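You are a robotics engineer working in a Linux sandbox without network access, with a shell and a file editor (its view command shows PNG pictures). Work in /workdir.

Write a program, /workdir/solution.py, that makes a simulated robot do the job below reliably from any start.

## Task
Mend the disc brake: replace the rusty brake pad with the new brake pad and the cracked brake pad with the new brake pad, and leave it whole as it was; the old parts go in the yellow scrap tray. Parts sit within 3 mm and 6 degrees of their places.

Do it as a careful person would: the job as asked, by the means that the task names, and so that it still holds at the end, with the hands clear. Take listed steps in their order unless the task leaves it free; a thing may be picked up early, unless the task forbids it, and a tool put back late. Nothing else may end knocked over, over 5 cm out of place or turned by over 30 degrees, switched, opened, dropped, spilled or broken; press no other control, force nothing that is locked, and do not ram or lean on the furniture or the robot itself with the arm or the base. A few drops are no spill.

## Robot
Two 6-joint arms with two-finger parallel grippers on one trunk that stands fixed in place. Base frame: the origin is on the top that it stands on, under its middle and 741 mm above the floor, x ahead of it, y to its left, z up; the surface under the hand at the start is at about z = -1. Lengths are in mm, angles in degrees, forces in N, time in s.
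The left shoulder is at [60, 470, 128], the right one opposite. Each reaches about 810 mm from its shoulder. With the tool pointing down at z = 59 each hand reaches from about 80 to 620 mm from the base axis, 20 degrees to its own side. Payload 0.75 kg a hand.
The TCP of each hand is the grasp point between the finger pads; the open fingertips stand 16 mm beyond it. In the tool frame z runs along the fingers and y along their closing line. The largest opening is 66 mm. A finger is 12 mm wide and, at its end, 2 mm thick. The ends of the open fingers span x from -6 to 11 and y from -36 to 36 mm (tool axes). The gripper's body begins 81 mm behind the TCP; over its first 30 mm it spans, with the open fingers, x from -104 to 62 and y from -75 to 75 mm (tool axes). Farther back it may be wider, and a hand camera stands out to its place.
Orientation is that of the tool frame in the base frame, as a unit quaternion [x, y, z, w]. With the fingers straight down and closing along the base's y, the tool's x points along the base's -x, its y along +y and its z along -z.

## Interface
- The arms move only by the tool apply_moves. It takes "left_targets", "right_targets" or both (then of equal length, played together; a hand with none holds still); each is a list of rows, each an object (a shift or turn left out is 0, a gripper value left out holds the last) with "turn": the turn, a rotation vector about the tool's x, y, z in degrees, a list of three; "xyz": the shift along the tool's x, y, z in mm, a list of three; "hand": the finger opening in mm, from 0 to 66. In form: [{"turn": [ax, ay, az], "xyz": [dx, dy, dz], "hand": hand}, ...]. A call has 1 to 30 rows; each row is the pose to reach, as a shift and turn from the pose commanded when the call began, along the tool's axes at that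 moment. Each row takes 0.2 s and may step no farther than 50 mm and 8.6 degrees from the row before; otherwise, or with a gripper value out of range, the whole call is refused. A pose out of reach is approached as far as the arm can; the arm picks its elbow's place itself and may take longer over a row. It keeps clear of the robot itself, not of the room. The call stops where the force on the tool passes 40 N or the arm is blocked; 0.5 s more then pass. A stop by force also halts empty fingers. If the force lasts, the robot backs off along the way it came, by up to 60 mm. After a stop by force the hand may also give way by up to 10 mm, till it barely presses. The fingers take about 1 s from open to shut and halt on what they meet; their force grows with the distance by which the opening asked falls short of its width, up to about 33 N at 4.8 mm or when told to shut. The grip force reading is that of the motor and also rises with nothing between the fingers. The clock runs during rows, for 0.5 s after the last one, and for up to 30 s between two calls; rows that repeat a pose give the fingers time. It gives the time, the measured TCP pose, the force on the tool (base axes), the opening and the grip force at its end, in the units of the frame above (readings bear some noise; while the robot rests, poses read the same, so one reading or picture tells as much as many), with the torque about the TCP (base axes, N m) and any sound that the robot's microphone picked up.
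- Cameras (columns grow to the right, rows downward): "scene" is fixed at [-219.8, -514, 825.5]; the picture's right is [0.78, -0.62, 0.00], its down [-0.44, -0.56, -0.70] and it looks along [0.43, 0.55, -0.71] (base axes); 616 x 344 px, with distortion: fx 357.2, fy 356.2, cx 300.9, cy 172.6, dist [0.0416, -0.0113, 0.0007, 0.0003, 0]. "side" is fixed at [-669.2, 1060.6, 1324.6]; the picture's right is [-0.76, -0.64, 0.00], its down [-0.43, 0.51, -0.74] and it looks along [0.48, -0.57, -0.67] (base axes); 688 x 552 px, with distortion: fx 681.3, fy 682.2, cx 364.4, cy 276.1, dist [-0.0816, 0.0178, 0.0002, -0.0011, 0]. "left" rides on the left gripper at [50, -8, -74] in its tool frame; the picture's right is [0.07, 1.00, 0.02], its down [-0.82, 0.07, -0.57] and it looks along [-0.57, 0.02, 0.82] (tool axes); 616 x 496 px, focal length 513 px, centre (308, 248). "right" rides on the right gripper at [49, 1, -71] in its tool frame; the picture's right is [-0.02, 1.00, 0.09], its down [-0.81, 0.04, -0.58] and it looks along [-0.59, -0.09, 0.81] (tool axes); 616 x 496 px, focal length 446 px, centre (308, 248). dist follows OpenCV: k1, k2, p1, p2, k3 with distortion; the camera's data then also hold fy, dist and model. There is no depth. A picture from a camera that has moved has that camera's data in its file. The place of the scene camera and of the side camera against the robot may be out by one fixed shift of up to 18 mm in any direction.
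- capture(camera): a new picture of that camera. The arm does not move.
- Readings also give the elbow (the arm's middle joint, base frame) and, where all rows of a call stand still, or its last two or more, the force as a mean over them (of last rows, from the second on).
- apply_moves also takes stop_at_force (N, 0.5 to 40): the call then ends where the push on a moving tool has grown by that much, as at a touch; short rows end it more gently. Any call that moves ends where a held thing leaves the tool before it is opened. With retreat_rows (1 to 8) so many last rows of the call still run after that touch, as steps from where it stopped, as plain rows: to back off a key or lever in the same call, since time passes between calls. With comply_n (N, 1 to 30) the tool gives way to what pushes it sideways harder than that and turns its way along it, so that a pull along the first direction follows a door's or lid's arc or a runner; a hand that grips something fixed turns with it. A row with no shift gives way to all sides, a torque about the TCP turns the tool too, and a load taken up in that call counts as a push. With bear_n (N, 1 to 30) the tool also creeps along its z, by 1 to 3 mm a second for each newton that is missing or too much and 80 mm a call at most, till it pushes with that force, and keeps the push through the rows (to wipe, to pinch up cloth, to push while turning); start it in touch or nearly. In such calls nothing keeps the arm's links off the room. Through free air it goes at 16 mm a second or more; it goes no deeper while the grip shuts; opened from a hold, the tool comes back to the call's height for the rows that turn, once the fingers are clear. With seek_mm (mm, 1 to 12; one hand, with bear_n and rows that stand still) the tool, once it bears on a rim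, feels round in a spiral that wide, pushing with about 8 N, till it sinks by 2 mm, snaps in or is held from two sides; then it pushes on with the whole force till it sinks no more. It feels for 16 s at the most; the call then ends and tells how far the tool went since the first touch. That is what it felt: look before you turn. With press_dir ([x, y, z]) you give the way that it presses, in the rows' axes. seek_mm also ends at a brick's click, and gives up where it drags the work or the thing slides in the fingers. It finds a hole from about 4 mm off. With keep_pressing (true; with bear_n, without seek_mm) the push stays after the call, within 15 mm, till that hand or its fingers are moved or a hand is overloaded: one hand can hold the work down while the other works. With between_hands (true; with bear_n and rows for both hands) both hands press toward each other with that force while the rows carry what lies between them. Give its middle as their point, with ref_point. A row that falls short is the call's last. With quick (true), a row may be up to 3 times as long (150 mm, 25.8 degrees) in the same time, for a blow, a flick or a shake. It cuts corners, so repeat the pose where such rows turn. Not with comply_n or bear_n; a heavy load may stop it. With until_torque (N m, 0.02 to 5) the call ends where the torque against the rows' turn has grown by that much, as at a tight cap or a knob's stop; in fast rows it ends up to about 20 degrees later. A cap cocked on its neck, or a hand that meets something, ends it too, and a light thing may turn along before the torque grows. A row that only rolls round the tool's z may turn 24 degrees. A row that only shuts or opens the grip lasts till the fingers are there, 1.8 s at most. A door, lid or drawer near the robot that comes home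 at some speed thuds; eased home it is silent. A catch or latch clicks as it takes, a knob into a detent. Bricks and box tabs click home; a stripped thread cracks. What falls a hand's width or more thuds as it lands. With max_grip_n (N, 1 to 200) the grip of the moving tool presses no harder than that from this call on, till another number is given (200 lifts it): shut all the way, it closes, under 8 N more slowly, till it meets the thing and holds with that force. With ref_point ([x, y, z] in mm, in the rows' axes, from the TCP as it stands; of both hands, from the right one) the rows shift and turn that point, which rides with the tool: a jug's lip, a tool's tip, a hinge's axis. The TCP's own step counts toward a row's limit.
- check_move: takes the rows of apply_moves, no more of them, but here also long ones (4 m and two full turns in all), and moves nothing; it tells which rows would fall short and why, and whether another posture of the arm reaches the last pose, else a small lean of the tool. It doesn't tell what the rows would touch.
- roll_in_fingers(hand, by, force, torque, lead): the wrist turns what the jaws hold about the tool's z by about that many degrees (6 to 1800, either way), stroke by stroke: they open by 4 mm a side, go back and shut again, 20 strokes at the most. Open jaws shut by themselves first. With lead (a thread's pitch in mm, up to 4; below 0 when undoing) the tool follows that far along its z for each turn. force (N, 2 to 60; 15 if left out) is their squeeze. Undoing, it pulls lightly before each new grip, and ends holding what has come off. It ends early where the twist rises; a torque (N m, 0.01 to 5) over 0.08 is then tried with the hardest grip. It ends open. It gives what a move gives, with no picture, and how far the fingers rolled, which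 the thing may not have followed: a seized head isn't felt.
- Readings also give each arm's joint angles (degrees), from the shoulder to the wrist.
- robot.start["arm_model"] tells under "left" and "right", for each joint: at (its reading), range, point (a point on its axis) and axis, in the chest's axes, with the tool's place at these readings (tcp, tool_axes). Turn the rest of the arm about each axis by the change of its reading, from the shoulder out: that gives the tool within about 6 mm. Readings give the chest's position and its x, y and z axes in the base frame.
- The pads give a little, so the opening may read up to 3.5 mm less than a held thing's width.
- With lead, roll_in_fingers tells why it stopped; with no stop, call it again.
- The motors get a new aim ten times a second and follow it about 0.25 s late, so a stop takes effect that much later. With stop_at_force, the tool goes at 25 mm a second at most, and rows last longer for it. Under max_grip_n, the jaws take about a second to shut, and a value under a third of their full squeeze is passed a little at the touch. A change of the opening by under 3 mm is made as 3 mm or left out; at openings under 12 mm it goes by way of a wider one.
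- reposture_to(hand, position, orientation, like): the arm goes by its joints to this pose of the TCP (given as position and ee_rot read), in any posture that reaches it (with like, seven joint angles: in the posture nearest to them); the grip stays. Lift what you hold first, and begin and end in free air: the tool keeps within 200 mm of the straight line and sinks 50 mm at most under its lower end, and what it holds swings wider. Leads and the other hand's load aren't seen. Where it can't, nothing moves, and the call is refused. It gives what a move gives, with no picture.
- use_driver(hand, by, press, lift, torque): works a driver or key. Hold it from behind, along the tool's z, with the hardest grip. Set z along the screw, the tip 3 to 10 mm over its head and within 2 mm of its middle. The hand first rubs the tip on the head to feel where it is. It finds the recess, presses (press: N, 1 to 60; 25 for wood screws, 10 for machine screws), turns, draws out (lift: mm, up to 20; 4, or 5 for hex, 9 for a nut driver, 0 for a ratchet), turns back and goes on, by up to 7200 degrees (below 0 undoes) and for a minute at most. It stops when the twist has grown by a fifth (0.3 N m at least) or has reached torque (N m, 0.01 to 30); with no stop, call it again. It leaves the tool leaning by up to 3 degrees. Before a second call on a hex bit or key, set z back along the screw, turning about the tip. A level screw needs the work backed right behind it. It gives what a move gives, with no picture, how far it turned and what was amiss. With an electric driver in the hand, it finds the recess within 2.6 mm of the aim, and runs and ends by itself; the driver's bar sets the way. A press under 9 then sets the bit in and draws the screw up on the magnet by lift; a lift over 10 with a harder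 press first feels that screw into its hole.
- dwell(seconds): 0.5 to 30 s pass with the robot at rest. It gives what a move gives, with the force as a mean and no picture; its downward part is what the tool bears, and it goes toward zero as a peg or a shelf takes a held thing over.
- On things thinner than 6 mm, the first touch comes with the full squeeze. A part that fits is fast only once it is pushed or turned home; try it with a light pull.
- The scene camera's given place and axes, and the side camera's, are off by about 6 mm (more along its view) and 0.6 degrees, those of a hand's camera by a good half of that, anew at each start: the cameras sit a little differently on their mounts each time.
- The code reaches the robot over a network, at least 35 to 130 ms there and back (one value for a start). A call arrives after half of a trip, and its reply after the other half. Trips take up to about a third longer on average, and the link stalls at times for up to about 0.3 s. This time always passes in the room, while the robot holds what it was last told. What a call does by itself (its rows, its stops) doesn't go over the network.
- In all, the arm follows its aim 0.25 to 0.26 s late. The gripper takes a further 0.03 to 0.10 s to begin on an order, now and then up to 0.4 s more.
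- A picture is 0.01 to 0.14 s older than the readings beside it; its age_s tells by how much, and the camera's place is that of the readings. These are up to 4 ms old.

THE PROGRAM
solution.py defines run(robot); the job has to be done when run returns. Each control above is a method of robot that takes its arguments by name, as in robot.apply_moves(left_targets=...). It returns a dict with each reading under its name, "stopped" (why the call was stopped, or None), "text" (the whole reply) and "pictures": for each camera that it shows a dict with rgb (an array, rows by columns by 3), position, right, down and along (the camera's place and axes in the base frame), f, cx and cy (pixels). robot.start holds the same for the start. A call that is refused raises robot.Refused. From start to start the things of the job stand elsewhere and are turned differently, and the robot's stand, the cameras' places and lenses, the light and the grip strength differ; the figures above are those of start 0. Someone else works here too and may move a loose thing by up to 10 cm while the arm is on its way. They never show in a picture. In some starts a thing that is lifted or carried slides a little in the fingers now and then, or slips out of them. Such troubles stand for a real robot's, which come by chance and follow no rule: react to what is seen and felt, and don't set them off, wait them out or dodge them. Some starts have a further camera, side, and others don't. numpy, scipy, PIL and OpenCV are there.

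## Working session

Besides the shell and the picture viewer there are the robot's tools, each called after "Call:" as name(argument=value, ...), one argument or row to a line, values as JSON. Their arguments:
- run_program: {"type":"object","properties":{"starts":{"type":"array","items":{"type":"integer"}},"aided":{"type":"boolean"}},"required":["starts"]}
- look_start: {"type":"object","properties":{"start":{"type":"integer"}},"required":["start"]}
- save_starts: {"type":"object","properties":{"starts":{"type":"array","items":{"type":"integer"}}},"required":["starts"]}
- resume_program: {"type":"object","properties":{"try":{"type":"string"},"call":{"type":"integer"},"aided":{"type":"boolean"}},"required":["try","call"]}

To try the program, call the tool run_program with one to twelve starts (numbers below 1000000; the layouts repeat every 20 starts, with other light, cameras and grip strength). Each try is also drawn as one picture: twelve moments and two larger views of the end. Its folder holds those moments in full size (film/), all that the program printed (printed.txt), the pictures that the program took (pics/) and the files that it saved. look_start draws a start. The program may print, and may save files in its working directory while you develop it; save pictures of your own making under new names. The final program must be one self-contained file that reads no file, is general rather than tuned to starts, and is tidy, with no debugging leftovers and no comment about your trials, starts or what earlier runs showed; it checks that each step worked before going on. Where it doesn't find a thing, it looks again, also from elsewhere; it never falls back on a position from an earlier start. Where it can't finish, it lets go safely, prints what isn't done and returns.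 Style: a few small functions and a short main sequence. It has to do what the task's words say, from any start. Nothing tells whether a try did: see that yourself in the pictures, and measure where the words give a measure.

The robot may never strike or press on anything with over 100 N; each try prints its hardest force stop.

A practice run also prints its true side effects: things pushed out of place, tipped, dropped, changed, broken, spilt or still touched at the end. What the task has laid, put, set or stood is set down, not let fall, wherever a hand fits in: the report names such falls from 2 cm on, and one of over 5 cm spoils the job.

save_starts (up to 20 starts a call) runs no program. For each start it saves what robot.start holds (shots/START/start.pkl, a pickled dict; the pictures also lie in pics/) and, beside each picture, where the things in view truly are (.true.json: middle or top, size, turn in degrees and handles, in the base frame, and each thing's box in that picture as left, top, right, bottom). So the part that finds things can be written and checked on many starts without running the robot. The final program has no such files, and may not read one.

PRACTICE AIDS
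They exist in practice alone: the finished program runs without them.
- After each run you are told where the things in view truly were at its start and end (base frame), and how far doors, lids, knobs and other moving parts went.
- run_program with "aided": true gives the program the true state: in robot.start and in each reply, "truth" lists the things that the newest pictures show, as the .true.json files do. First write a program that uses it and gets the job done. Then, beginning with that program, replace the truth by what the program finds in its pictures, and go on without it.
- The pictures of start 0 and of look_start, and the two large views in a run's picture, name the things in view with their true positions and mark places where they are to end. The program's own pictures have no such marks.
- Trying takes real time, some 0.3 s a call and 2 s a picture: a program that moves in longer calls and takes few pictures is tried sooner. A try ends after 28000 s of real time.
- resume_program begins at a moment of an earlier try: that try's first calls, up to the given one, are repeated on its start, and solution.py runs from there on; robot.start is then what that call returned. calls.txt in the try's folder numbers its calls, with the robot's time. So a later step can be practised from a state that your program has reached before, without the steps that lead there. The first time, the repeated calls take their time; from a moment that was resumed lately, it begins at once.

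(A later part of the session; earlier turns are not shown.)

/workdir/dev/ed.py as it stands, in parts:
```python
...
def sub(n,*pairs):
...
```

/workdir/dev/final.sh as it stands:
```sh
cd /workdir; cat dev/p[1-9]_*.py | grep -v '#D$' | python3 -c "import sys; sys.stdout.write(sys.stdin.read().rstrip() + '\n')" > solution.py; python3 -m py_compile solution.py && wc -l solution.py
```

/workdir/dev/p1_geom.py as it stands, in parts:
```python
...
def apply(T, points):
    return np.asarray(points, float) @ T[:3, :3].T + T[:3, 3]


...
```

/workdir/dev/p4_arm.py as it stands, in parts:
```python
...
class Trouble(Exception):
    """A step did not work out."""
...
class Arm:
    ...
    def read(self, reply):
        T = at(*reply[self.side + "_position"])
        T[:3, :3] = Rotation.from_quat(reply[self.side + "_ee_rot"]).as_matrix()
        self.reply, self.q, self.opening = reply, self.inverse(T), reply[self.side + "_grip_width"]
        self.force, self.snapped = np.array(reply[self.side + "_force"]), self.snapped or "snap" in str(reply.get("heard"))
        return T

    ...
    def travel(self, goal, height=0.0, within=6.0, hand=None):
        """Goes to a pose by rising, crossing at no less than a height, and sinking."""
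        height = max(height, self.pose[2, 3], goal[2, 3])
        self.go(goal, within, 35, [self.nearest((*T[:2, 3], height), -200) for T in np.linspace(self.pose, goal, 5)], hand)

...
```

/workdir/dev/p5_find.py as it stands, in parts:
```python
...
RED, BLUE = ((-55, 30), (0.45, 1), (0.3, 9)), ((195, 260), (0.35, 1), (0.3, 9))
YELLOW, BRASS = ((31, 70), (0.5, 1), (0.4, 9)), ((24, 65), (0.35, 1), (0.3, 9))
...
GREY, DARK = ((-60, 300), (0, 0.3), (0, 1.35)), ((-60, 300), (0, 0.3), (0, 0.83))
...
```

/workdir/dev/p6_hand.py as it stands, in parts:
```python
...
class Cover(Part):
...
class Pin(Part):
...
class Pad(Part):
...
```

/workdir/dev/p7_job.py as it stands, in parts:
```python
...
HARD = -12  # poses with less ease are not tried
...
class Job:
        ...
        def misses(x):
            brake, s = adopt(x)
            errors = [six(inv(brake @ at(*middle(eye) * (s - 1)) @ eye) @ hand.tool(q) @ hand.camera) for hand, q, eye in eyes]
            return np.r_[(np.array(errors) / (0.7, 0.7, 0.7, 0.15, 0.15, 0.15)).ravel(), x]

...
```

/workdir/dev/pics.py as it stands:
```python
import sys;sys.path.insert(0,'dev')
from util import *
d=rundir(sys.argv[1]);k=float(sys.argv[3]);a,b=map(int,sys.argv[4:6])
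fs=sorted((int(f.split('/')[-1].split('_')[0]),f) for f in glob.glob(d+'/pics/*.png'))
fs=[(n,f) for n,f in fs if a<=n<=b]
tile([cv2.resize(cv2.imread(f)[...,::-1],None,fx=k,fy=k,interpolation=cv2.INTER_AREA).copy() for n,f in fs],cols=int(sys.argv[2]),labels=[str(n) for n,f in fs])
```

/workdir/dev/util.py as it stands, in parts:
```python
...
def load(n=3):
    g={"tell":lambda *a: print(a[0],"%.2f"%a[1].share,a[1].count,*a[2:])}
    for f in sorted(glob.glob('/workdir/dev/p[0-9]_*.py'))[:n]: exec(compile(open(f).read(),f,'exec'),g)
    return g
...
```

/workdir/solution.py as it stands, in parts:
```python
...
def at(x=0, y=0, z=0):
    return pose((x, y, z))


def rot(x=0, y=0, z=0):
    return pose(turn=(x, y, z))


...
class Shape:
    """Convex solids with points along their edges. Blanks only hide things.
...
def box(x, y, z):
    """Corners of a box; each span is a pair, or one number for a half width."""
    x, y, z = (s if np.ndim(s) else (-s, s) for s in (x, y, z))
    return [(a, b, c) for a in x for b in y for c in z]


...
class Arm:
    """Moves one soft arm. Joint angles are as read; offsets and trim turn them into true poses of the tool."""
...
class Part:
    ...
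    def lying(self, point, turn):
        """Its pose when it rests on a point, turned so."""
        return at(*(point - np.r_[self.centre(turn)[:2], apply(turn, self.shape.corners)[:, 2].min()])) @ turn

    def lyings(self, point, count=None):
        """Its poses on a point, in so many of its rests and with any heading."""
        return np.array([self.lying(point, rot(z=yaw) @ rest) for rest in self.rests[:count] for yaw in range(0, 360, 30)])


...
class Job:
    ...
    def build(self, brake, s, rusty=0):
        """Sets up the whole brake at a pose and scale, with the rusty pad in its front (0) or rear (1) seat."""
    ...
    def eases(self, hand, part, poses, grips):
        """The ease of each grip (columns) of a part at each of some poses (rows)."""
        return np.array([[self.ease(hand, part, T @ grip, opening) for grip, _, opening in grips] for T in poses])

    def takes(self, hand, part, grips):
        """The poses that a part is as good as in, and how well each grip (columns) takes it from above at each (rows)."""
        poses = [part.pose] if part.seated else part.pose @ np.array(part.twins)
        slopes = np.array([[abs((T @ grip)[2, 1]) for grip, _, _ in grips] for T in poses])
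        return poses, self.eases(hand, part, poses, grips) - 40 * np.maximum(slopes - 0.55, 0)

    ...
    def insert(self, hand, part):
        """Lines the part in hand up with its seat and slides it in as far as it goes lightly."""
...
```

View /workdir/pics/a.png

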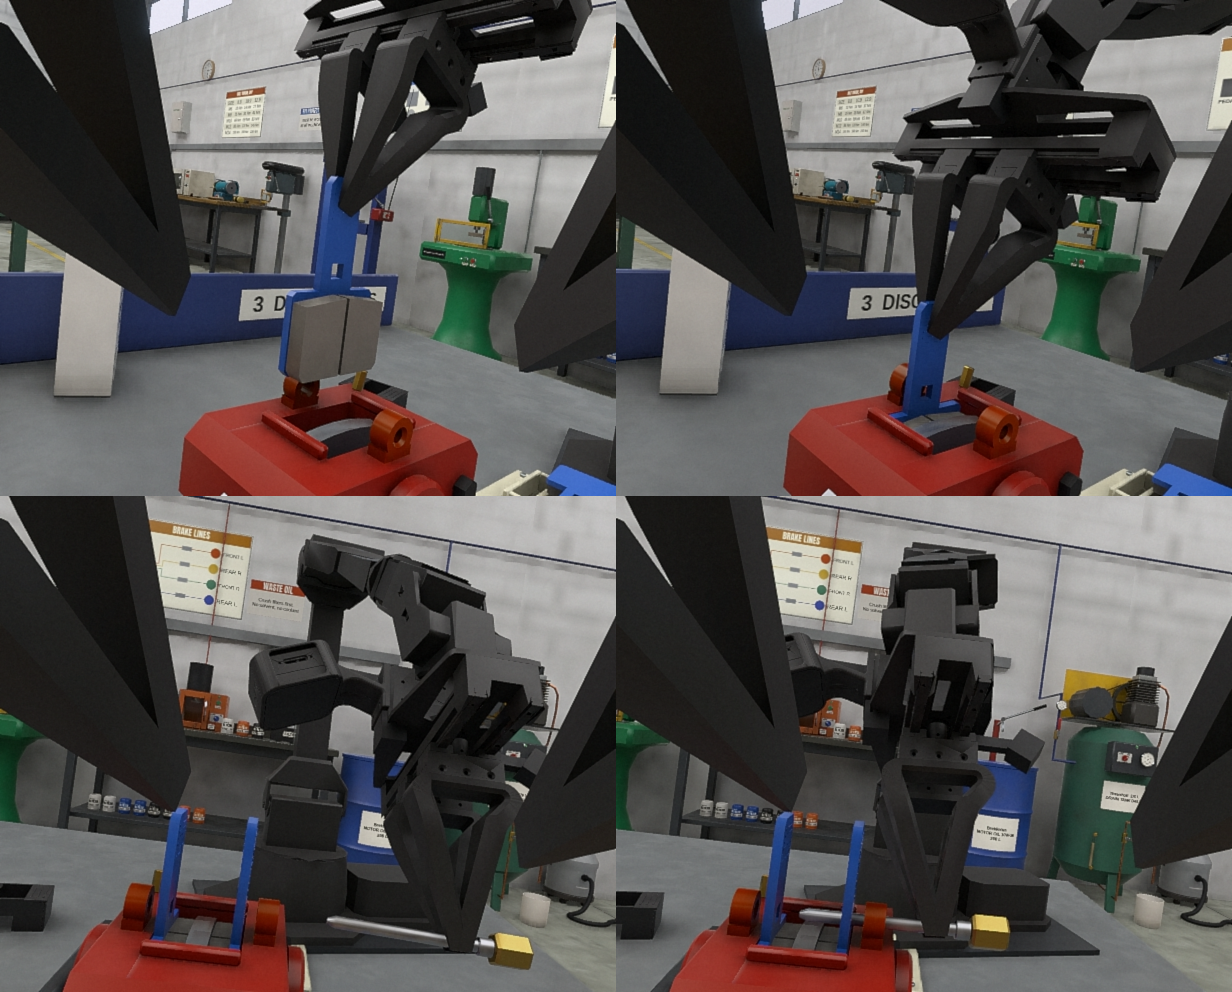

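View /workdir/pics/b.png

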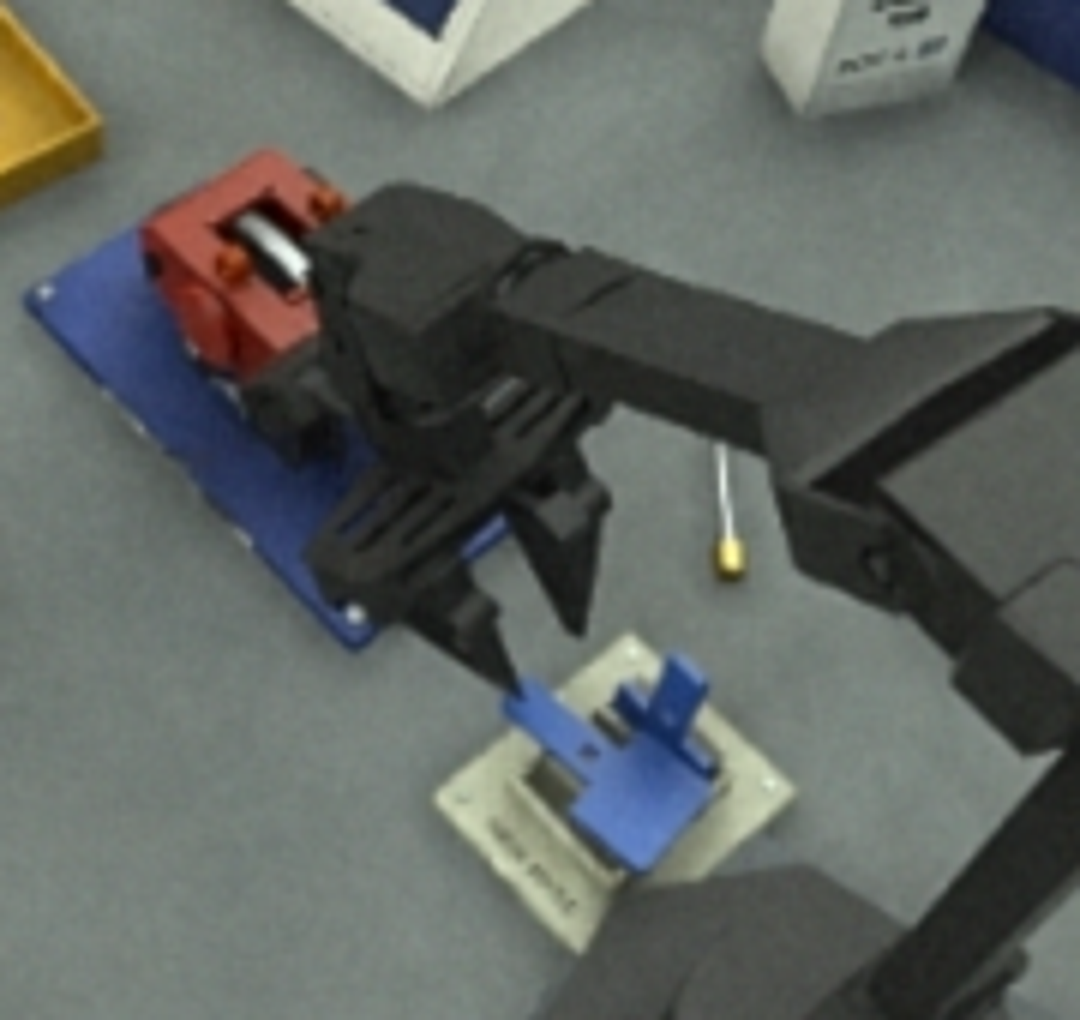

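```bash
cd /workdir && ls dev shots | head -120 | tr '\n' ' '; echo; ls -d runs/04[0-6]* | tr '\n' ' '; echo; cat dev/ed.py; cat dev/brief.sh; sed -n 228,258p dev/p7_job.py; python3 -c "
import json,glob
f=sorted(glob.glob('shots/0/pics/*scene*.true.json'))[0]; print(open(f).read()[:1500])"
```

```text
dev: ba0.py base0.py brief.sh build.sh calls.py caps.py cases.py dbg.py drops.py ed.py evalc.py evald.py fake.py final.sh fits.py heads.py ibuild.sh inject.py last.sh lead.py log.sh mont.py p1_geom.py p2_shapes.py p3_vision.py p4_arm.py p5_find.py p6_hand.py p7_job.py pics.py pinlog.py pinroll.py raw.py rec.sh show.py spots.py stats.py t1.py t10.py t11.py t12.py t2.py t3.py t4.py t5.py t6.py t7.py t8.py t9.py tray.py util.py where.py x1.py x2.py x3.py zoom.py  shots: 0 1 10 1000 1001 1002 1003 1004 1005 1006 1007 1008 1009 1010 1011 1012 1013 1014 1015 1016 1017 1018 1019 1020 1021 1022 1023 1024 1025 1026 1027 1028 1029 1030 1031 1032 1033 1034 1035 1036 1037 1038 1039 11 12 13 14 15 16 17 18 19 2 3 4 5 6 7 8 9 
runs/040_start1020 runs/040_start1022 runs/040_start1024 runs/040_start1025 runs/040_start1026 runs/040_start1027 runs/040_start1028 runs/040_start1031 runs/040_start1037 runs/040_start63 runs/041_start1020 runs/041_start1023 runs/041_start1025 runs/041_start1028 runs/041_start1029 runs/041_start1030 runs/041_start1032 runs/041_start1033 runs/041_start1034 runs/041_start1039 runs/042_start1029 runs/043_start100 runs/043_start101 runs/043_start102 runs/043_start103 runs/043_start104 runs/043_start105 runs/043_start106 runs/043_start107 runs/043_start108 runs/043_start109 runs/044_start110 runs/044_start111 runs/044_start112 runs/044_start113 runs/044_start114 runs/044_start115 runs/044_start116 runs/044_start117 runs/044_start118 runs/044_start119 runs/045_start107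 runs/045_start108 runs/045_start110 runs/045_start118 runs/046_start1007 runs/046_start1024 runs/046_start1028 runs/046_start1029 runs/046_start1031 runs/046_start108 runs/046_start120 runs/046_start133 
import glob
def sub(n,*pairs):
    f=glob.glob(f'/workdir/dev/p{n}_*.py')[0] if isinstance(n,int) else '/workdir/dev/'+n
    t=open(f).read()
    for a,b in zip(pairs[::2],pairs[1::2]):
        if '…' in a:
            x,y=a.split('…');assert t.count(x)==1,(t.count(x),x);i=t.index(x);j=t.index(y,i+len(x)) if y else len(t);t=t[:i]+b+t[j:]
        else:
            assert a in t,a;t=t.replace(a,b)
    open(f,'w').write(t)
# brief.sh run[.start]: only what is out of the ordinary
bash /workdir/dev/log.sh $1 'Setback|!! [cg]|Trouble|Error|Not done|END' | grep -v -E '!! call [0-9]+ (pop|snap) *$' | sed 's/stopped in row . //; s/; the comman[a-z ]*//; s/time_s.*/SHORT/' | cut -c1-130 | awk '{if(/^runs/){n=0; printf "\n%s: ", substr($0,6)} else if(++n<44) printf "%s| ", $0}' | sed 's/ !! call [0-9]* ([a-z]* hand): the arm was blocked[^|]*|/B/g'; echo
    def sight(self, hand, part):
        """Measures how a part sits in the hand; returns by how much that differs from what was thought."""
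        views = self.side_views(part, hand)
        hand.read(self.other(hand).reply)  # an arm may still settle while the other one moves
        guess, screens = hand.pose @ hand.held, [hand.screens()[0], *self.assembly()]
        fits = []
        for spread, tries in (((3, 2, 3, 1.5, 4, 1.5), 12), ((6, 3, 6, 3, 20, 3), 40)):
            fits.append(Fit(views, [(part.shape, at())], guess, spread, hand.pose @ inv(PINCH), screens).search(tries, 6))
            if merit(fits[0], part, 1):
                break
        fit = max(fits, key=lambda fit: merit(fit, part) / (fit.count + 1))
        if not merit(fit, part):
            raise Trouble(f"the {part.name} is not seen in the hand")
        hand.held = inv(hand.pose) @ fit.pose
        if gap(hand.held, inv(hand.grip))[1] > 35:
            raise Trouble(f"the {part.name} has turned in the fingers")
        print('  sight', six(inv(self.brake) @ fit.pose @ inv(part.seat)), '%.2f %.2f' % (fit.share, fit.fill)) #D
        return norm(apply(fit.pose, part.shape.corners) - apply(guess, part.shape.corners), axis=1).max()

    def askew(self, part, views, cell=4, r=32):
        """Fits, borne out by each of the views, of a part that lies or sticks on the brake, turned any way."""
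        body, top, screens, found = [(part.shape, at())], self.brake @ at(z=25), self.assembly(), []
        shifts = np.mgrid[-44:45:2, -36:37:2, -24:25:2].reshape(3, -1).T
        cells = [(view.project(middle(top) + shifts) - view.project(middle(top))) / cell + r for view in views]
        cells = np.clip(cells, 0, 2 * r).round().astype(int)
        for turn in np.random.default_rng(0).normal(size=(1500, 3)) * (40, 35, 20):
            X = top @ rot(*turn) @ part.seat @ at(*-part.centre(at()))
            matches = [view.matches(X, *view.outline(body, X)[:2], cell, r) for view in views]
            match = np.min([m[c[:, 1], c[:, 0]] for m, c in zip(matches, cells)], axis=0)
            found.append((match.max(), at(*shifts[match.argmax()]) @ X))
        for _, X in sorted(found, key=lambda pair: -pair[0])[:60]:
{"time_s": 0.0, "things": [{"name": "new brake pad", "centre": [168.0, -274.0, 54.0], "size": [54.0, 14.0, 95.0], "yaw": -79.0, "tilt": 0, "foot_top_z": [7.0, 101.0], "box": [357, 261, 380, 289]}, {"name": "new brake pad", "centre": [224.0, -263.0, 54.0], "size": [54.0, 14.0, 95.0], "yaw": -79.0, "tilt": 0, "foot_top_z": [7.0, 101.0], "box": [370, 244, 393, 272]}, {"name": "pad pin", "centre": [157.0, -11.0, 144.0], "size": [14.0, 16.0, 98.0], "yaw": -79.0, "tilt": 90, "foot_top_z": [136.0, 152.0], "box": [281, 177, 303, 197]}, {"name": "pad cover", "centre": [167.0, -9.0, 151.0], "size": [71.0, 47.0, 33.0], "yaw": -79.0, "tilt": 0, "foot_top_z": [135.0, 167.0], "box": [282, 164, 315, 195]}, {"name": "rusty brake pad", "centre": [155.0, -11.0, 142.0], "size": [54.0, 14.0, 95.0], "yaw": -79.0, "tilt": 0, "foot_top_z": [94.0, 189.0], "box": [290, 171, 298, 182]}, {"name": "cracked brake pad", "centre": [180.0, -7.0, 142.0], "size": [54.0, 14.0, 95.0], "yaw": 101.0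, "tilt": 0, "foot_top_z": [94.0, 189.0], "box": [298, 163, 307, 180]}, {"name": "yellow scrap tray", "top": [112.0, 254.0, 3.0], "size": [165.0, 128.0], "yaw": -76.0}, {"name": "leaflet", "centre": [378.0, 395.0, 126.0], "size": [402.0, 184.0, 254.0], "yaw": -80.0, "tilt": 0, "foot_top_z": [-1.0, 253.0], "box": [222, 35, 335, 157]}, {"name": "brake cleaner can", "centre": [506.0, 663.0, 108.0], "size": [66.0, 66.0, 218.0], "yaw": -51.0, "tilt": 0, "foot_top_z": [-1.0, 217.0], "box": [252, 26, 270, 45]}, {"name": "hydr
```

```bash
cd /workdir && cat > /tmp/g.py <<'E'
import sys,pickle,json,glob,types; sys.path.insert(0,'/workdir')
import solution as S
from solution import *
np.set_printoptions(precision=0,suppress=True,linewidth=200)
OLD=S.GRIPPER
NEW=Shape([box(25, 75, (-111, -81)), box((-104, 62), 20, (-111, -81)), box((40, 68), 25, (-81, -66)), box(35, 35, (-220, -111)), box((-116,-58),27,(-138,-90))], step=10)
class H(Hand):
    def __init__(s,r,side): Arm.__init__(s,r,side); s.load=None
S.Hand=H
def choose(job,hand,part,grips,goals):
    poses, rates = job.takes(hand, part, grips)
    rates = np.minimum(rates, job.eases(hand, part, goals, grips).max(0))
    doubts = part.doubts(grips) + [min(0.8 * k, 4 + 0.1 * k) for k in range(len(grips))]
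    t,c=np.unravel_index(np.argmax(rates - np.add.outer(0.8 * np.arange(len(poses)), doubts)), rates.shape)
    return int(t),int(c),round(rates[t,c])
for st in range(20):
    start=pickle.load(open(f'shots/{st}/start.pkl','rb'))
    th=[t for f in sorted(glob.glob(f'shots/{st}/pics/*.true.json')) for t in json.load(open(f))['things']]
    cov=next(t for t in th if t['name']=='pad cover'); s=cov['size'][0]/71
    pads={tuple(t['centre']):t for t in th if t['name']=='new brake pad'}.values()
    res=[]
    for G in (OLD,NEW):
        S.GRIPPER=G
        job=Job(types.SimpleNamespace(start=start)); R,L=job.right,job.left
        job.build(at(*cov['centre'][:2],cov['foot_top_z'][0])@rot(z=cov['yaw']+90),s)
        out=[]
        spot=np.r_[R.shoulder[:2]+(330,0),job.table]
        out.append(choose(job,R,job.cover,job.cover.seat_grips,job.cover.lyings(spot,1))); job.cover.seated=False; job.cover.pose=job.cover.lyings(spot,1)[0]
        out.append(choose(job,R,job.pin,job.pin.first_grips,[job.pin.pose]))
        job.pin.pose=job.out(job.pin,15)
        out.append(choose(job,R,job.pin,job.pin.seat_grips,job.pin.lyings(spot+(0,120,0),1))); job.pin.seated=False; job.pin.pose=job.pin.lyings(spot+(0,120,0),1)[0]
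        for p in job.old:
            out.append(choose(job,L,p,p.seat_grips,[p.pose])); p.seated=False
        for p,t in zip(job.new,pads):
            p.pose=p.lying(np.r_[t['centre'][:2],t['foot_top_z'][0]],rot(z=t['yaw']+90))
            out.append(choose(job,R,p,p.grips,[job.out(p,0)])); p.seated=True; p.pose=job.out(p,0)
        for p in (job.pin,job.cover):
            out.append(tuple(job.eases(R,p,[job.out(p,p.tight-4)],p.grips)[0][:6].round().astype(int).tolist())); p.seated=True; p.pose=job.out(p,0)
        res.append(out)
    print(st,[(i,a,b) for i,(a,b) in enumerate(zip(*res)) if a!=b], min(a[2] for a in res[0][:-2]),flush=True)
E
timeout 550 python3 /tmp/g.py
```

```text
0 [] 5
1 [] 5
2 [] 5
3 [] 5
4 [] 5
5 [] 5
6 [] 5
7 [] 5
8 [] 5
9 [] 5
10 [] 5
11 [] 5
12 [] 5
13 [] 5
14 [(7, (5, 5, 5, 5, 5, 5), (5, 5, 5, 5, 5, -16))] 5
15 [] 5
16 [] 5
17 [] 5
18 [] 5
19 [] 5
```

```bash
cd /workdir && python3 - <<'E'
t=open('/tmp/g.py').read()
t=t[:t.index('for st in range(20)')]+'''
import collections
rng=np.random.default_rng(1); C=collections.Counter()
for st in range(20):
    start=pickle.load(open(f'shots/{st}/start.pkl','rb'))
    th=[t for f in sorted(glob.glob(f'shots/{st}/pics/*.true.json')) for t in json.load(open(f))['things']]
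    cov=next(t for t in th if t['name']=='pad cover'); s=cov['size'][0]/71
    job=Job(types.SimpleNamespace(start=start)); R,L=job.right,job.left
    job.build(at(*cov['centre'][:2],cov['foot_top_z'][0])@rot(z=cov['yaw']+90),s)
    job.cover.seated=False; job.cover.pose=at(400,-480,0)
    for k in range(9):
        p=[Pin('pin',BRASS,s),Cover('cover',DARK,s),Pad('pad',BLUE,s)][k%3]
        while True:
            xy=rng.uniform((-130,-260),(150,30))
            if not(abs(xy[0])<70 and abs(xy[1])<125): break
        pt=apply(job.brake,(*xy,-136*s)); p.pose=p.lying(pt,rot(z=rng.uniform(0,360))@p.rests[-1 if k%3==2 else rng.integers(len(p.rests))])
        r=[]
        for G in (OLD,NEW):
            S.GRIPPER=G; r.append(max(job.takes(h,p,p.grips)[1].max() for h in (R,)))
        C[(p.name,*[int(np.digitize(x,(HARD,-2))) for x in r])]+=1
print(sorted(C.items()))
'''
open('/tmp/g2.py','w').write(t)
E
timeout 550 python3 /tmp/g2.py
```

```text
[(('cover', 0, 0), 4), (('cover', 1, 1), 7), (('cover', 2, 2), 49), (('pad', 0, 0), 6), (('pad', 1, 1), 1), (('pad', 2, 2), 53), (('pin', 1, 1), 2), (('pin', 2, 2), 58)]
```

```bash
cd /workdir/dev && cat > /tmp/e.py <<'E'
from ed import sub
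sub(6,'''                 box(35, 35, (-220, -111))], step=10)''','''                 box(35, 35, (-220, -111)), box((-116, -58), 27, (-138, -90))], step=10)''')
sub(7,'''        hand.travel(at(z=35) @ part.pose @ grip, self.table + 220, 2, opening)
''','''        part.misses.append((grip, width))
        hand.travel(at(z=35) @ part.pose @ grip, self.table + 220, 2, opening)
''','''        goal = part.pose @ grip
        part.misses.append((grip, width))
''','''        goal = part.pose @ grip
''','''            raise Trouble(f"the {part.name} has moved")''','''            part.misses.pop()
            raise Trouble(f"the {part.name} has moved")''')
E
PYTHONPATH=. python3 /tmp/e.py && bash final.sh && cat ibuild.sh inject.py | head -80
```

```text
1312 solution.py
cd /workdir; bash dev/build.sh; cat dev/inject.py >> solution.py; echo "SALT, SPAN, DROPS, LAST = $1" >> solution.py; date
# test aid: lets parts go during a carry, to exercise the recovery
PLAN = {}
_send = Hand.send
def _inject(self, path, hand=None):
    if self.load and self.load.name in PLAN:
        pts = np.array([middle(self.pose)] + [middle(self.tool(q - self.lag.mean(0))) for q in path]); d = np.cumsum(norm(np.diff(pts, axis=0), axis=1))
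        if len(path) > 2 and not self.load.seated:
            if d[-1] > PLAN[self.load.name]:
                cut = int(np.searchsorted(d, PLAN.pop(self.load.name))) + 1
                path = list(path)[:cut]; path += [path[-1] + RNG.normal(size=6) * (.7, .7, .7, 2, 2, 3)] * 2; plain = self.robot.apply_moves; wide = min(self.opening + 16, 66)
                def patched(**kw):
                    for r in kw[self.side + '_targets'][-3:]: r['hand'] = wide
                    return plain(**kw)
                self.robot.apply_moves = patched
                Arm.send(self, path); del self.robot.apply_moves
                path = [path[-1]]; Arm.send(self, path * 5, 0)
                print('  !! call', self.robot.n, 'INJECTED', self.load.name, middle(self.pose).round())
            else: PLAN[self.load.name] -= d[-1]
    return _send(self, path, hand)
Hand.send = _inject
_persist = Job.persist
def _p(self, step, hand, part):
    global RNG
    if 'RNG' not in globals(): RNG = np.random.default_rng(int(self.robot.start['pictures']['left']['rgb'].sum()) + SALT)
    PLAN.clear()
    if any(w in step.__name__ + ' ' + part.name for w in DROPS): PLAN[part.name] = RNG.uniform(*SPAN)
    print('  !! call', self.robot.n, '==', step.__name__, part.name)
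    _persist(self, step, hand, part)
    if step.__name__ + ' ' + part.name == LAST: raise Trouble('TEST OVER')
Job.persist = _p
```

Call:
run_program(
  starts=[142,150,151,152,153,154,155,156,157,158,159],
)

```text
start 142: the program ran to its end; ended at 821 s after 587 calls; force stops 0; side effects: none; picture: runs/049_start142/film.png
truly, at the start (base frame, mm): new brake pad middle [118.0, -339.0, 47.0], turned -105.0 degrees; new brake pad middle [172.0, -353.0, 47.0], turned -105.0 degrees; pad pin middle [221.0, -97.0, 135.0], turned -105.0 degrees; pad cover middle [231.0, -100.0, 142.0], turned -105.0 degrees; rusty brake pad middle [220.0, -97.0, 133.0], turned -105.0 degrees; cracked brake pad middle [243.0, -103.0, 133.0], turned 75.0 degrees; yellow scrap tray top [270.0, 185.0, -2.0], turned -110.0 degrees; scrap tray middle [270.0, 185.0, 10.0], turned -110.0 degrees; hydraulic fluid bottle middle [628.0, -245.0, 94.0], turned -39.0 degrees
truly, at the end (base frame, mm): new brake pad middle [243.0, -104.0, 133.0], turned 75.0 degrees; new brake pad middle [219.0, -97.0, 133.0], turned -106.0 degrees; pad pin middle [222.0, -98.0, 135.0], turned -105.0 degrees; pad cover middle [231.0, -100.0, 142.0], turned -105.0 degrees; rusty brake pad middle [300.0, 180.0, 4.0], turned -19.0 degrees; cracked brake pad middle [243.0, 202.0, 4.0], turned 160.0 degrees; yellow scrap tray top [270.0, 185.0, -2.0], turned -110.0 degrees; scrap tray middle [270.0, 185.0, 10.0], turned -110.0 degrees
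The brake is mended, and the old pads are in the scrap tray.

start 150: the program ran to its end; ended at 1017 s after 724 calls; force stops 0; side effects: none; picture: runs/049_start150/film.png
truly, at the start (base frame, mm): new brake pad middle [191.0, -258.0, 55.0], turned -82.0 degrees; new brake pad middle [249.0, -250.0, 55.0], turned -82.0 degrees; pad pin middle [192.0, 4.0, 147.0], turned -82.0 degrees; pad cover middle [203.0, 6.0, 154.0], turned -82.0 degrees; rusty brake pad middle [191.0, 4.0, 145.0], turned -82.0 degrees; cracked brake pad middle [216.0, 8.0, 145.0], turned 98.0 degrees; yellow scrap tray top [172.0, 268.0, 3.0], turned -91.0 degrees; leaflet middle [493.0, 394.0, 123.0], turned -77.0 degrees; brake cleaner can middle [501.0, 705.0, 102.0], turned -58.0 degrees; scrap tray middle [172.0, 268.0, 16.0], turned -91.0 degrees; hydraulic fluid bottle middle [623.0, -17.0, 102.0], turned -105.0 degrees
truly, at the end (base frame, mm): new brake pad middle [191.0, 5.0, 145.0], turned -82.0 degrees; new brake pad middle [217.0, 8.0, 145.0], turned 98.0 degrees; pad pin middle [193.0, 4.0, 147.0], turned 99.0 degrees; pad cover middle [203.0, 6.0, 154.0], turned -82.0 degrees; rusty brake pad middle [207.0, 284.0, 10.0], turned -179.0 degrees; cracked brake pad middle [145.0, 281.0, 10.0], turned 0.0 degrees; yellow scrap tray top [172.0, 270.0, 3.0], turned -91.0 degrees; scrap tray middle [172.0, 270.0, 16.0], turned -91.0 degrees; leaflet middle [493.0, 394.0, 123.0], turned -77.0 degrees
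Setback: the pad pin left the fingers.
Setback: the pad pin left the fingers.
The brake is mended, and the old pads are in the scrap tray.

start 151: the program ran to its end; ended at 830 s after 601 calls; force stops 0; side effects: none; picture: runs/049_start151/film.png
truly, at the start (base frame, mm): new brake pad middle [246.0, -322.0, 54.0], turned -93.0 degrees; new brake pad middle [304.0, -326.0, 54.0], turned -93.0 degrees; pad pin middle [298.0, -65.0, 145.0], turned -93.0 degrees; pad cover middle [309.0, -66.0, 152.0], turned -93.0 degrees; rusty brake pad middle [297.0, -65.0, 142.0], turned -93.0 degrees; cracked brake pad middle [322.0, -66.0, 142.0], turned 87.0 degrees; yellow scrap tray top [308.0, 229.0, 3.0], turned -93.0 degrees; scrap tray middle [308.0, 229.0, 16.0], turned -93.0 degrees
truly, at the end (base frame, mm): new brake pad middle [297.0, -64.0, 142.0], turned -94.0 degrees; new brake pad middle [321.0, -67.0, 142.0], turned 86.0 degrees; pad pin middle [299.0, -65.0, 145.0], turned -93.0 degrees; pad cover middle [309.0, -66.0, 152.0], turned -94.0 degrees; rusty brake pad middle [340.0, 235.0, 10.0], turned -4.0 degrees; cracked brake pad middle [282.0, 234.0, 10.0], turned 170.0 degrees; yellow scrap tray top [308.0, 229.0, 3.0], turned -93.0 degrees; scrap tray middle [308.0, 229.0, 16.0], turned -93.0 degrees
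The brake is mended, and the old pads are in the scrap tray.

start 152: the program ran to its end; ended at 898 s after 653 calls; force stops 0; side effects: none; picture: runs/049_start152/film.png
truly, at the start (base frame, mm): new brake pad middle [148.0, -272.0, 49.0], turned -103.0 degrees; new brake pad middle [205.0, -285.0, 49.0], turned -103.0 degrees; pad pin middle [245.0, -27.0, 140.0], turned -103.0 degrees; pad cover middle [256.0, -30.0, 147.0], turned -103.0 degrees; rusty brake pad middle [244.0, -27.0, 138.0], turned -103.0 degrees; cracked brake pad middle [268.0, -33.0, 138.0], turned 77.0 degrees; yellow scrap tray top [314.0, 250.0, -3.0], turned -96.0 degrees; leaflet middle [529.0, 128.0, 119.0], turned -92.0 degrees; scrap tray middle [314.0, 250.0, 10.0], turned -96.0 degrees; hydraulic fluid bottle middle [635.0, -224.0, 109.0], turned -96.0 degrees
truly, at the end (base frame, mm): new brake pad middle [269.0, -33.0, 138.0], turned 77.0 degrees; new brake pad middle [244.0, -27.0, 138.0], turned -104.0 degrees; pad pin middle [246.0, -27.0, 140.0], turned -103.0 degrees; pad cover middle [256.0, -30.0, 147.0], turned -104.0 degrees; rusty brake pad middle [346.0, 259.0, 4.0], turned -7.0 degrees; cracked brake pad middle [283.0, 281.0, 4.0], turned 175.0 degrees; yellow scrap tray top [313.0, 256.0, -3.0], turned -96.0 degrees; scrap tray middle [313.0, 256.0, 10.0], turned -96.0 degrees; leaflet middle [529.0, 128.0, 119.0], turned -92.0 degrees
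The brake is mended, and the old pads are in the scrap tray.

start 153: the program ran to its end; ended at 872 s after 622 calls; force stops 0; side effects: none; picture: runs/049_start153/film.png
truly, at the start (base frame, mm): new brake pad middle [315.0, -220.0, 46.0], turned -79.0 degrees; new brake pad middle [372.0, -209.0, 46.0], turned -79.0 degrees; pad pin middle [301.0, 42.0, 138.0], turned -79.0 degrees; pad cover middle [312.0, 44.0, 145.0], turned -79.0 degrees; rusty brake pad middle [299.0, 42.0, 135.0], turned -79.0 degrees; cracked brake pad middle [324.0, 47.0, 135.0], turned 101.0 degrees; yellow scrap tray top [259.0, 305.0, -6.0], turned -86.0 degrees; scrap tray middle [259.0, 305.0, 7.0], turned -86.0 degrees; leaflet middle [580.0, 307.0, 117.0], turned -62.0 degrees
truly, at the end (base frame, mm): new brake pad middle [299.0, 41.0, 135.0], turned -79.0 degrees; new brake pad middle [324.0, 47.0, 135.0], turned 101.0 degrees; pad pin middle [302.0, 42.0, 138.0], turned -79.0 degrees; pad cover middle [312.0, 44.0, 145.0], turned -79.0 degrees; rusty brake pad middle [291.0, 315.0, 1.0], turned 4.0 degrees; cracked brake pad middle [226.0, 304.0, 1.0], turned -175.0 degrees; yellow scrap tray top [259.0, 305.0, -6.0], turned -86.0 degrees; scrap tray middle [259.0, 305.0, 7.0], turned -86.0 degrees; leaflet middle [580.0, 307.0, 117.0], turned -62.0 degrees
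The brake is mended, and the old pads are in the scrap tray.

start 154: the program ran to its end; ended at 807 s after 560 calls; force stops 0; side effects: none; picture: runs/049_start154/film.png
truly, at the start (base frame, mm): new brake pad middle [168.0, -268.0, 44.0], turned -87.0 degrees; new brake pad middle [203.0, -270.0, 44.0], turned -85.0 degrees; pad pin middle [191.0, -6.0, 132.0], turned -87.0 degrees; pad cover middle [201.0, -5.0, 138.0], turned -87.0 degrees; rusty brake pad middle [189.0, -6.0, 129.0], turned -87.0 degrees; cracked brake pad middle [213.0, -4.0, 129.0], turned 93.0 degrees; yellow scrap tray top [189.0, 274.0, -6.0], turned -82.0 degrees; leaflet middle [394.0, 287.0, 124.0], turned -84.0 degrees; scrap tray middle [189.0, 274.0, 7.0], turned -82.0 degrees; brake cleaner can middle [599.0, 632.0, 97.0], turned -48.0 degrees
truly, at the end (base frame, mm): new brake pad middle [213.0, -4.0, 129.0], turned 93.0 degrees; new brake pad middle [189.0, -5.0, 129.0], turned -87.0 degrees; pad pin middle [109.0, -50.0, -4.0], turned 30.0 degrees; pad cover middle [414.0, -403.0, 6.0], turned 179.0 degrees; rusty brake pad middle [225.0, 284.0, 1.0], turned -169.0 degrees; cracked brake pad middle [159.0, 281.0, 1.0], turned 12.0 degrees; yellow scrap tray top [189.0, 274.0, -6.0], turned -82.0 degrees; leaflet middle [394.0, 287.0, 124.0], turned -84.0 degrees; scrap tray middle [189.0, 274.0, 7.0], turned -82.0 degrees
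Setback: the pad pin left the fingers.
Setback: the right arm was stopped.
Setback: the right arm was stopped.
Setback: the right arm was stopped.
Setback: the right arm was stopped.
Setback: the right arm was stopped.
Setback: the right arm was stopped.
Setback: the right arm was stopped.
Setback: the right arm was stopped.
Setback: the right arm was stopped.
Setback: the right arm was stopped.
Setback: the right arm was stopped.
Stopped: gave up on the pad pin. Not done: install the pad pin, install the pad cover.

start 155: the program ran to its end; ended at 897 s after 636 calls; force stops 0; side effects: none; picture: runs/049_start155/film.png
truly, at the start (base frame, mm): new brake pad middle [274.0, -280.0, 47.0], turned -76.0 degrees; new brake pad middle [352.0, -272.0, 47.0], turned -80.0 degrees; pad pin middle [288.0, -19.0, 137.0], turned -80.0 degrees; pad cover middle [299.0, -17.0, 144.0], turned -80.0 degrees; rusty brake pad middle [287.0, -19.0, 134.0], turned -80.0 degrees; cracked brake pad middle [311.0, -15.0, 134.0], turned 100.0 degrees; yellow scrap tray top [255.0, 251.0, -3.0], turned -68.0 degrees; scrap tray middle [255.0, 251.0, 11.0], turned -68.0 degrees; leaflet middle [519.0, 205.0, 123.0], turned -87.0 degrees
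truly, at the end (base frame, mm): new brake pad middle [287.0, -19.0, 134.0], turned -80.0 degrees; new brake pad middle [311.0, -15.0, 134.0], turned 99.0 degrees; pad pin middle [289.0, -19.0, 137.0], turned -80.0 degrees; pad cover middle [299.0, -17.0, 144.0], turned -80.0 degrees; rusty brake pad middle [279.0, 276.0, 3.0], turned 21.0 degrees; cracked brake pad middle [224.0, 248.0, 3.0], turned -160.0 degrees; yellow scrap tray top [255.0, 249.0, -3.0], turned -69.0 degrees; scrap tray middle [255.0, 249.0, 11.0], turned -69.0 degrees; leaflet middle [519.0, 205.0, 123.0], turned -87.0 degrees
The brake is mended, and the old pads are in the scrap tray.

start 156: the program ran to its end; ended at 1011 s after 709 calls; force stops 0; side effects: none; picture: runs/049_start156/film.png
truly, at the start (base frame, mm): new brake pad middle [173.0, -246.0, 53.0], turned -101.0 degrees; new brake pad middle [209.0, -256.0, 53.0], turned -101.0 degrees; pad pin middle [261.0, 1.0, 142.0], turned -101.0 degrees; pad cover middle [272.0, -1.0, 149.0], turned -101.0 degrees; rusty brake pad middle [260.0, 1.0, 139.0], turned -101.0 degrees; cracked brake pad middle [284.0, -3.0, 139.0], turned 79.0 degrees; yellow scrap tray top [319.0, 286.0, 2.0], turned -104.0 degrees; scrap tray middle [319.0, 286.0, 16.0], turned -104.0 degrees; leaflet middle [543.0, 201.0, 129.0], turned -108.0 degrees; hydraulic fluid bottle middle [618.0, -181.0, 105.0], turned -111.0 degrees
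truly, at the end (base frame, mm): new brake pad middle [284.0, -4.0, 139.0], turned 78.0 degrees; new brake pad middle [260.0, 2.0, 139.0], turned -101.0 degrees; pad pin middle [262.0, 1.0, 142.0], turned -101.0 degrees; pad cover middle [272.0, -1.0, 149.0], turned -101.0 degrees; rusty brake pad middle [352.0, 278.0, 9.0], turned -16.0 degrees; cracked brake pad middle [290.0, 291.0, 9.0], turned 162.0 degrees; yellow scrap tray top [319.0, 286.0, 2.0], turned -104.0 degrees; scrap tray middle [319.0, 286.0, 16.0], turned -104.0 degrees; leaflet middle [543.0, 201.0, 129.0], turned -108.0 degrees
The brake is mended, and the old pads are in the scrap tray.

start 157: the program ran to its end; ended at 878 s after 657 calls; force stops 0; side effects: none; picture: runs/049_start157/film.png
truly, at the start (base frame, mm): new brake pad middle [302.0, -268.0, 51.0], turned -87.0 degrees; new brake pad middle [360.0, -264.0, 51.0], turned -87.0 degrees; pad pin middle [324.0, -6.0, 143.0], turned -87.0 degrees; pad cover middle [335.0, -5.0, 150.0], turned -87.0 degrees; rusty brake pad middle [322.0, -6.0, 141.0], turned -87.0 degrees; cracked brake pad middle [348.0, -5.0, 141.0], turned 93.0 degrees; yellow scrap tray top [326.0, 263.0, -1.0], turned -77.0 degrees; scrap tray middle [326.0, 263.0, 13.0], turned -77.0 degrees
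truly, at the end (base frame, mm): new brake pad middle [323.0, -6.0, 141.0], turned -87.0 degrees; new brake pad middle [348.0, -4.0, 141.0], turned 93.0 degrees; pad pin middle [325.0, -6.0, 143.0], turned -86.0 degrees; pad cover middle [335.0, -5.0, 150.0], turned -87.0 degrees; rusty brake pad middle [353.0, 277.0, 6.0], turned 12.0 degrees; cracked brake pad middle [291.0, 261.0, 6.0], turned -169.0 degrees; yellow scrap tray top [326.0, 263.0, -1.0], turned -77.0 degrees; scrap tray middle [326.0, 263.0, 13.0], turned -77.0 degrees
Setback: the pad pin left the fingers.
The brake is mended, and the old pads are in the scrap tray.

start 158: the program ran to its end; ended at 1135 s after 735 calls; force stops 0; side effects: none; picture: runs/049_start158/film.png
truly, at the start (base frame, mm): new brake pad middle [195.0, -373.0, 49.0], turned -94.0 degrees; new brake pad middle [231.0, -392.0, 49.0], turned -96.0 degrees; pad pin middle [251.0, -117.0, 143.0], turned -94.0 degrees; pad cover middle [263.0, -117.0, 150.0], turned -94.0 degrees; rusty brake pad middle [250.0, -117.0, 140.0], turned -94.0 degrees; cracked brake pad middle [276.0, -118.0, 140.0], turned 86.0 degrees; yellow scrap tray top [283.0, 164.0, -4.0], turned -104.0 degrees; hydraulic fluid bottle middle [628.0, -256.0, 95.0], turned -124.0 degrees; brake cleaner can middle [679.0, 452.0, 100.0], turned -85.0 degrees; scrap tray middle [283.0, 164.0, 10.0], turned -104.0 degrees
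truly, at the end (base frame, mm): new brake pad middle [250.0, -117.0, 140.0], turned -94.0 degrees; new brake pad middle [276.0, -119.0, 140.0], turned 86.0 degrees; pad pin middle [252.0, -117.0, 142.0], turned -94.0 degrees; pad cover middle [263.0, -117.0, 150.0], turned -95.0 degrees; rusty brake pad middle [316.0, 166.0, 3.0], turned -17.0 degrees; cracked brake pad middle [254.0, 182.0, 3.0], turned 160.0 degrees; yellow scrap tray top [283.0, 164.0, -4.0], turned -104.0 degrees; scrap tray middle [283.0, 164.0, 10.0], turned -104.0 degrees; leaflet middle [568.0, 176.0, 131.0], turned -77.0 degrees
Setback: the left arm was stopped.
Setback: the left arm was stopped.
Setback: the new front pad left the fingers.
Setback: the new front pad left the fingers.
The brake is mended, and the old pads are in the scrap tray.

start 159: the program ran to its end; ended at 1012 s after 742 calls; force stops 1, the hardest at 40 N; side effects: none; picture: runs/049_start159/film.png
truly, at the start (base frame, mm): new brake pad middle [277.0, -258.0, 46.0], turned -90.0 degrees; new brake pad middle [333.0, -258.0, 46.0], turned -90.0 degrees; pad pin middle [314.0, 2.0, 134.0], turned -90.0 degrees; pad cover middle [325.0, 2.0, 141.0], turned -90.0 degrees; rusty brake pad middle [312.0, 2.0, 132.0], turned -90.0 degrees; cracked brake pad middle [337.0, 2.0, 132.0], turned 90.0 degrees; yellow scrap tray top [295.0, 290.0, -4.0], turned -95.0 degrees; scrap tray middle [295.0, 290.0, 10.0], turned -95.0 degrees; leaflet middle [589.0, 281.0, 132.0], turned -98.0 degrees
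truly, at the end (base frame, mm): new brake pad middle [337.0, 3.0, 132.0], turned 89.0 degrees; new brake pad middle [312.0, 3.0, 132.0], turned -90.0 degrees; pad pin middle [314.0, 2.0, 135.0], turned -90.0 degrees; pad cover middle [325.0, 2.0, 141.0], turned -90.0 degrees; rusty brake pad middle [331.0, 309.0, 3.0], turned -6.0 degrees; cracked brake pad middle [270.0, 294.0, 3.0], turned 175.0 degrees; yellow scrap tray top [295.0, 288.0, -4.0], turned -96.0 degrees; scrap tray middle [295.0, 288.0, 10.0], turned -96.0 degrees; leaflet middle [589.0, 281.0, 132.0], turned -98.0 degrees
The brake is mended, and the old pads are in the scrap tray.
```

```bash
cd /workdir && cp solution.py old/final_v12.py; mkdir -p old/v12; cp dev/p?_*.py old/v12; grep capture runs/049_start154/calls.txt | awk '$1>400{printf "%s ",$1}'; echo; ls runs/049_start154/pics | grep png | awk -F_ '$1>=440' | tr '\n' ' '; sed -n 425,470p runs/049_start154/calls.txt | awk '{printf "%s:%s%s ",$1,$2,($4=="capture"?"C":"")}'; python3 dev/pics.py 049.154 5 0.42 465 530
```

```text
407 410 415 418 439 442 449 452 455 457 461 487 489 492 494 
452_left.png 456_left.png 461_left.png 464_left.png 486_left.png 489_left.png 496_left.png 500_left.png 503_right.png 505_right.png 509_right.png 536_left.png 538_left.png 542_right.png 544_right.png 425:593.3 426:594.3 427:595.2 428:596.2 429:597.2 430:598.1 431:599.1 432:600.0 433:601.0 434:601.9 435:602.9 436:603.6 437:608.2 438:609.4 439:609.7C 440:614.4 441:615.6 442:615.9C 443:618.3 444:619.9 445:622.6 446:623.4 447:627.9 448:629.1 449:629.4C 450:634.0 451:635.2 452:635.5C 453:639.3 454:643.6 455:644.0C 456:648.5 457:648.8C 458:653.7 459:654.6 460:655.3 461:655.7C 462:656.8 463:657.6 464:658.5 465:659.5 466:660.4 467:661.2 468:661.9 469:662.7 470:663.6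 
```

View /workdir/pics/a.png

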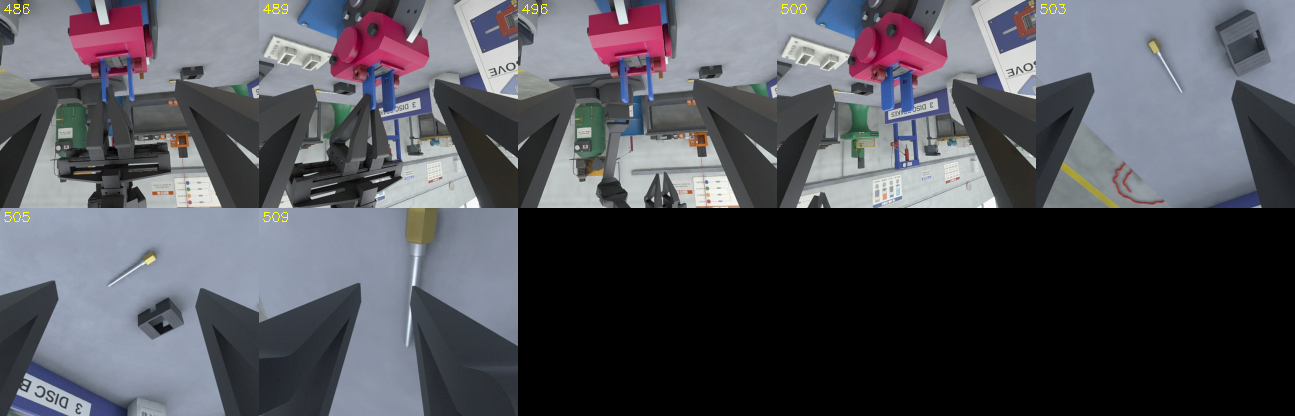

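```bash
cd /workdir && sed -n '476,$p' runs/049_start154/calls.txt | awk '{printf "%s:%s%s ",$1,$2,($4=="capture"?"C":"")}'; python3 - <<'E'
from PIL import Image
import glob
d='runs/049_start154/'
fs=[d+'pics/542_right.png',d+'pics/544_right.png']+sorted(glob.glob(d+'film/*'))[-2:]
ims=[Image.open(f) for f in fs]
print([i.size for i in ims],fs)
W=Image.new('RGB',(1232,992))
for i,im in enumerate(ims):
    im.thumbnail((616,496)); W.paste(im,((i%2)*616,(i//2)*496))
W.save('pics/a.png')
E
```

```text
476:669.5 477:670.7 478:675.9 479:677.5 480:679.0 481:680.0 482:681.5 483:683.1 484:686.0 485:686.8 486:689.0 487:689.3C 488:691.5 489:691.9C 490:707.9 491:709.8 492:710.2C 493:719.4 494:719.8C 495:723.9 496:725.4 497:727.0 498:727.9 499:729.5 500:730.3 501:731.9 502:733.4 503:734.4 504:735.9 505:736.7 506:738.2 507:739.8 508:740.7 509:742.3 510:743.0 511:744.6 512:746.1 513:747.1 514:748.6 515:749.4 516:750.9 517:752.5 518:753.4 519:755.0 520:755.7 521:757.3 522:758.8 523:759.8 524:761.3 525:762.1 526:763.6 527:765.2 528:766.1 529:767.7 530:768.4 531:770.0 532:771.5 533:772.5 534:774.0 535:774.8 536:776.4 537:777.9 538:778.9 539:780.4 540:781.2 541:782.7 542:784.3 543:785.2 544:786.8 545:787.5 546:789.1 547:790.6 548:791.6 549:793.1 550:793.9 551:795.5 552:797.0 553:798.0 554:799.5 555:800.3 556:801.8 557:803.4 558:804.3 559:805.9 560:806.6 [(616, 496), (616, 496), (640, 400), (640, 400)] ['runs/049_start154/pics/542_right.png', 'runs/049_start154/pics/544_right.png', 'runs/049_start154/film/10_708s.png', 'runs/049_start154/film/11_807s.png']
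```

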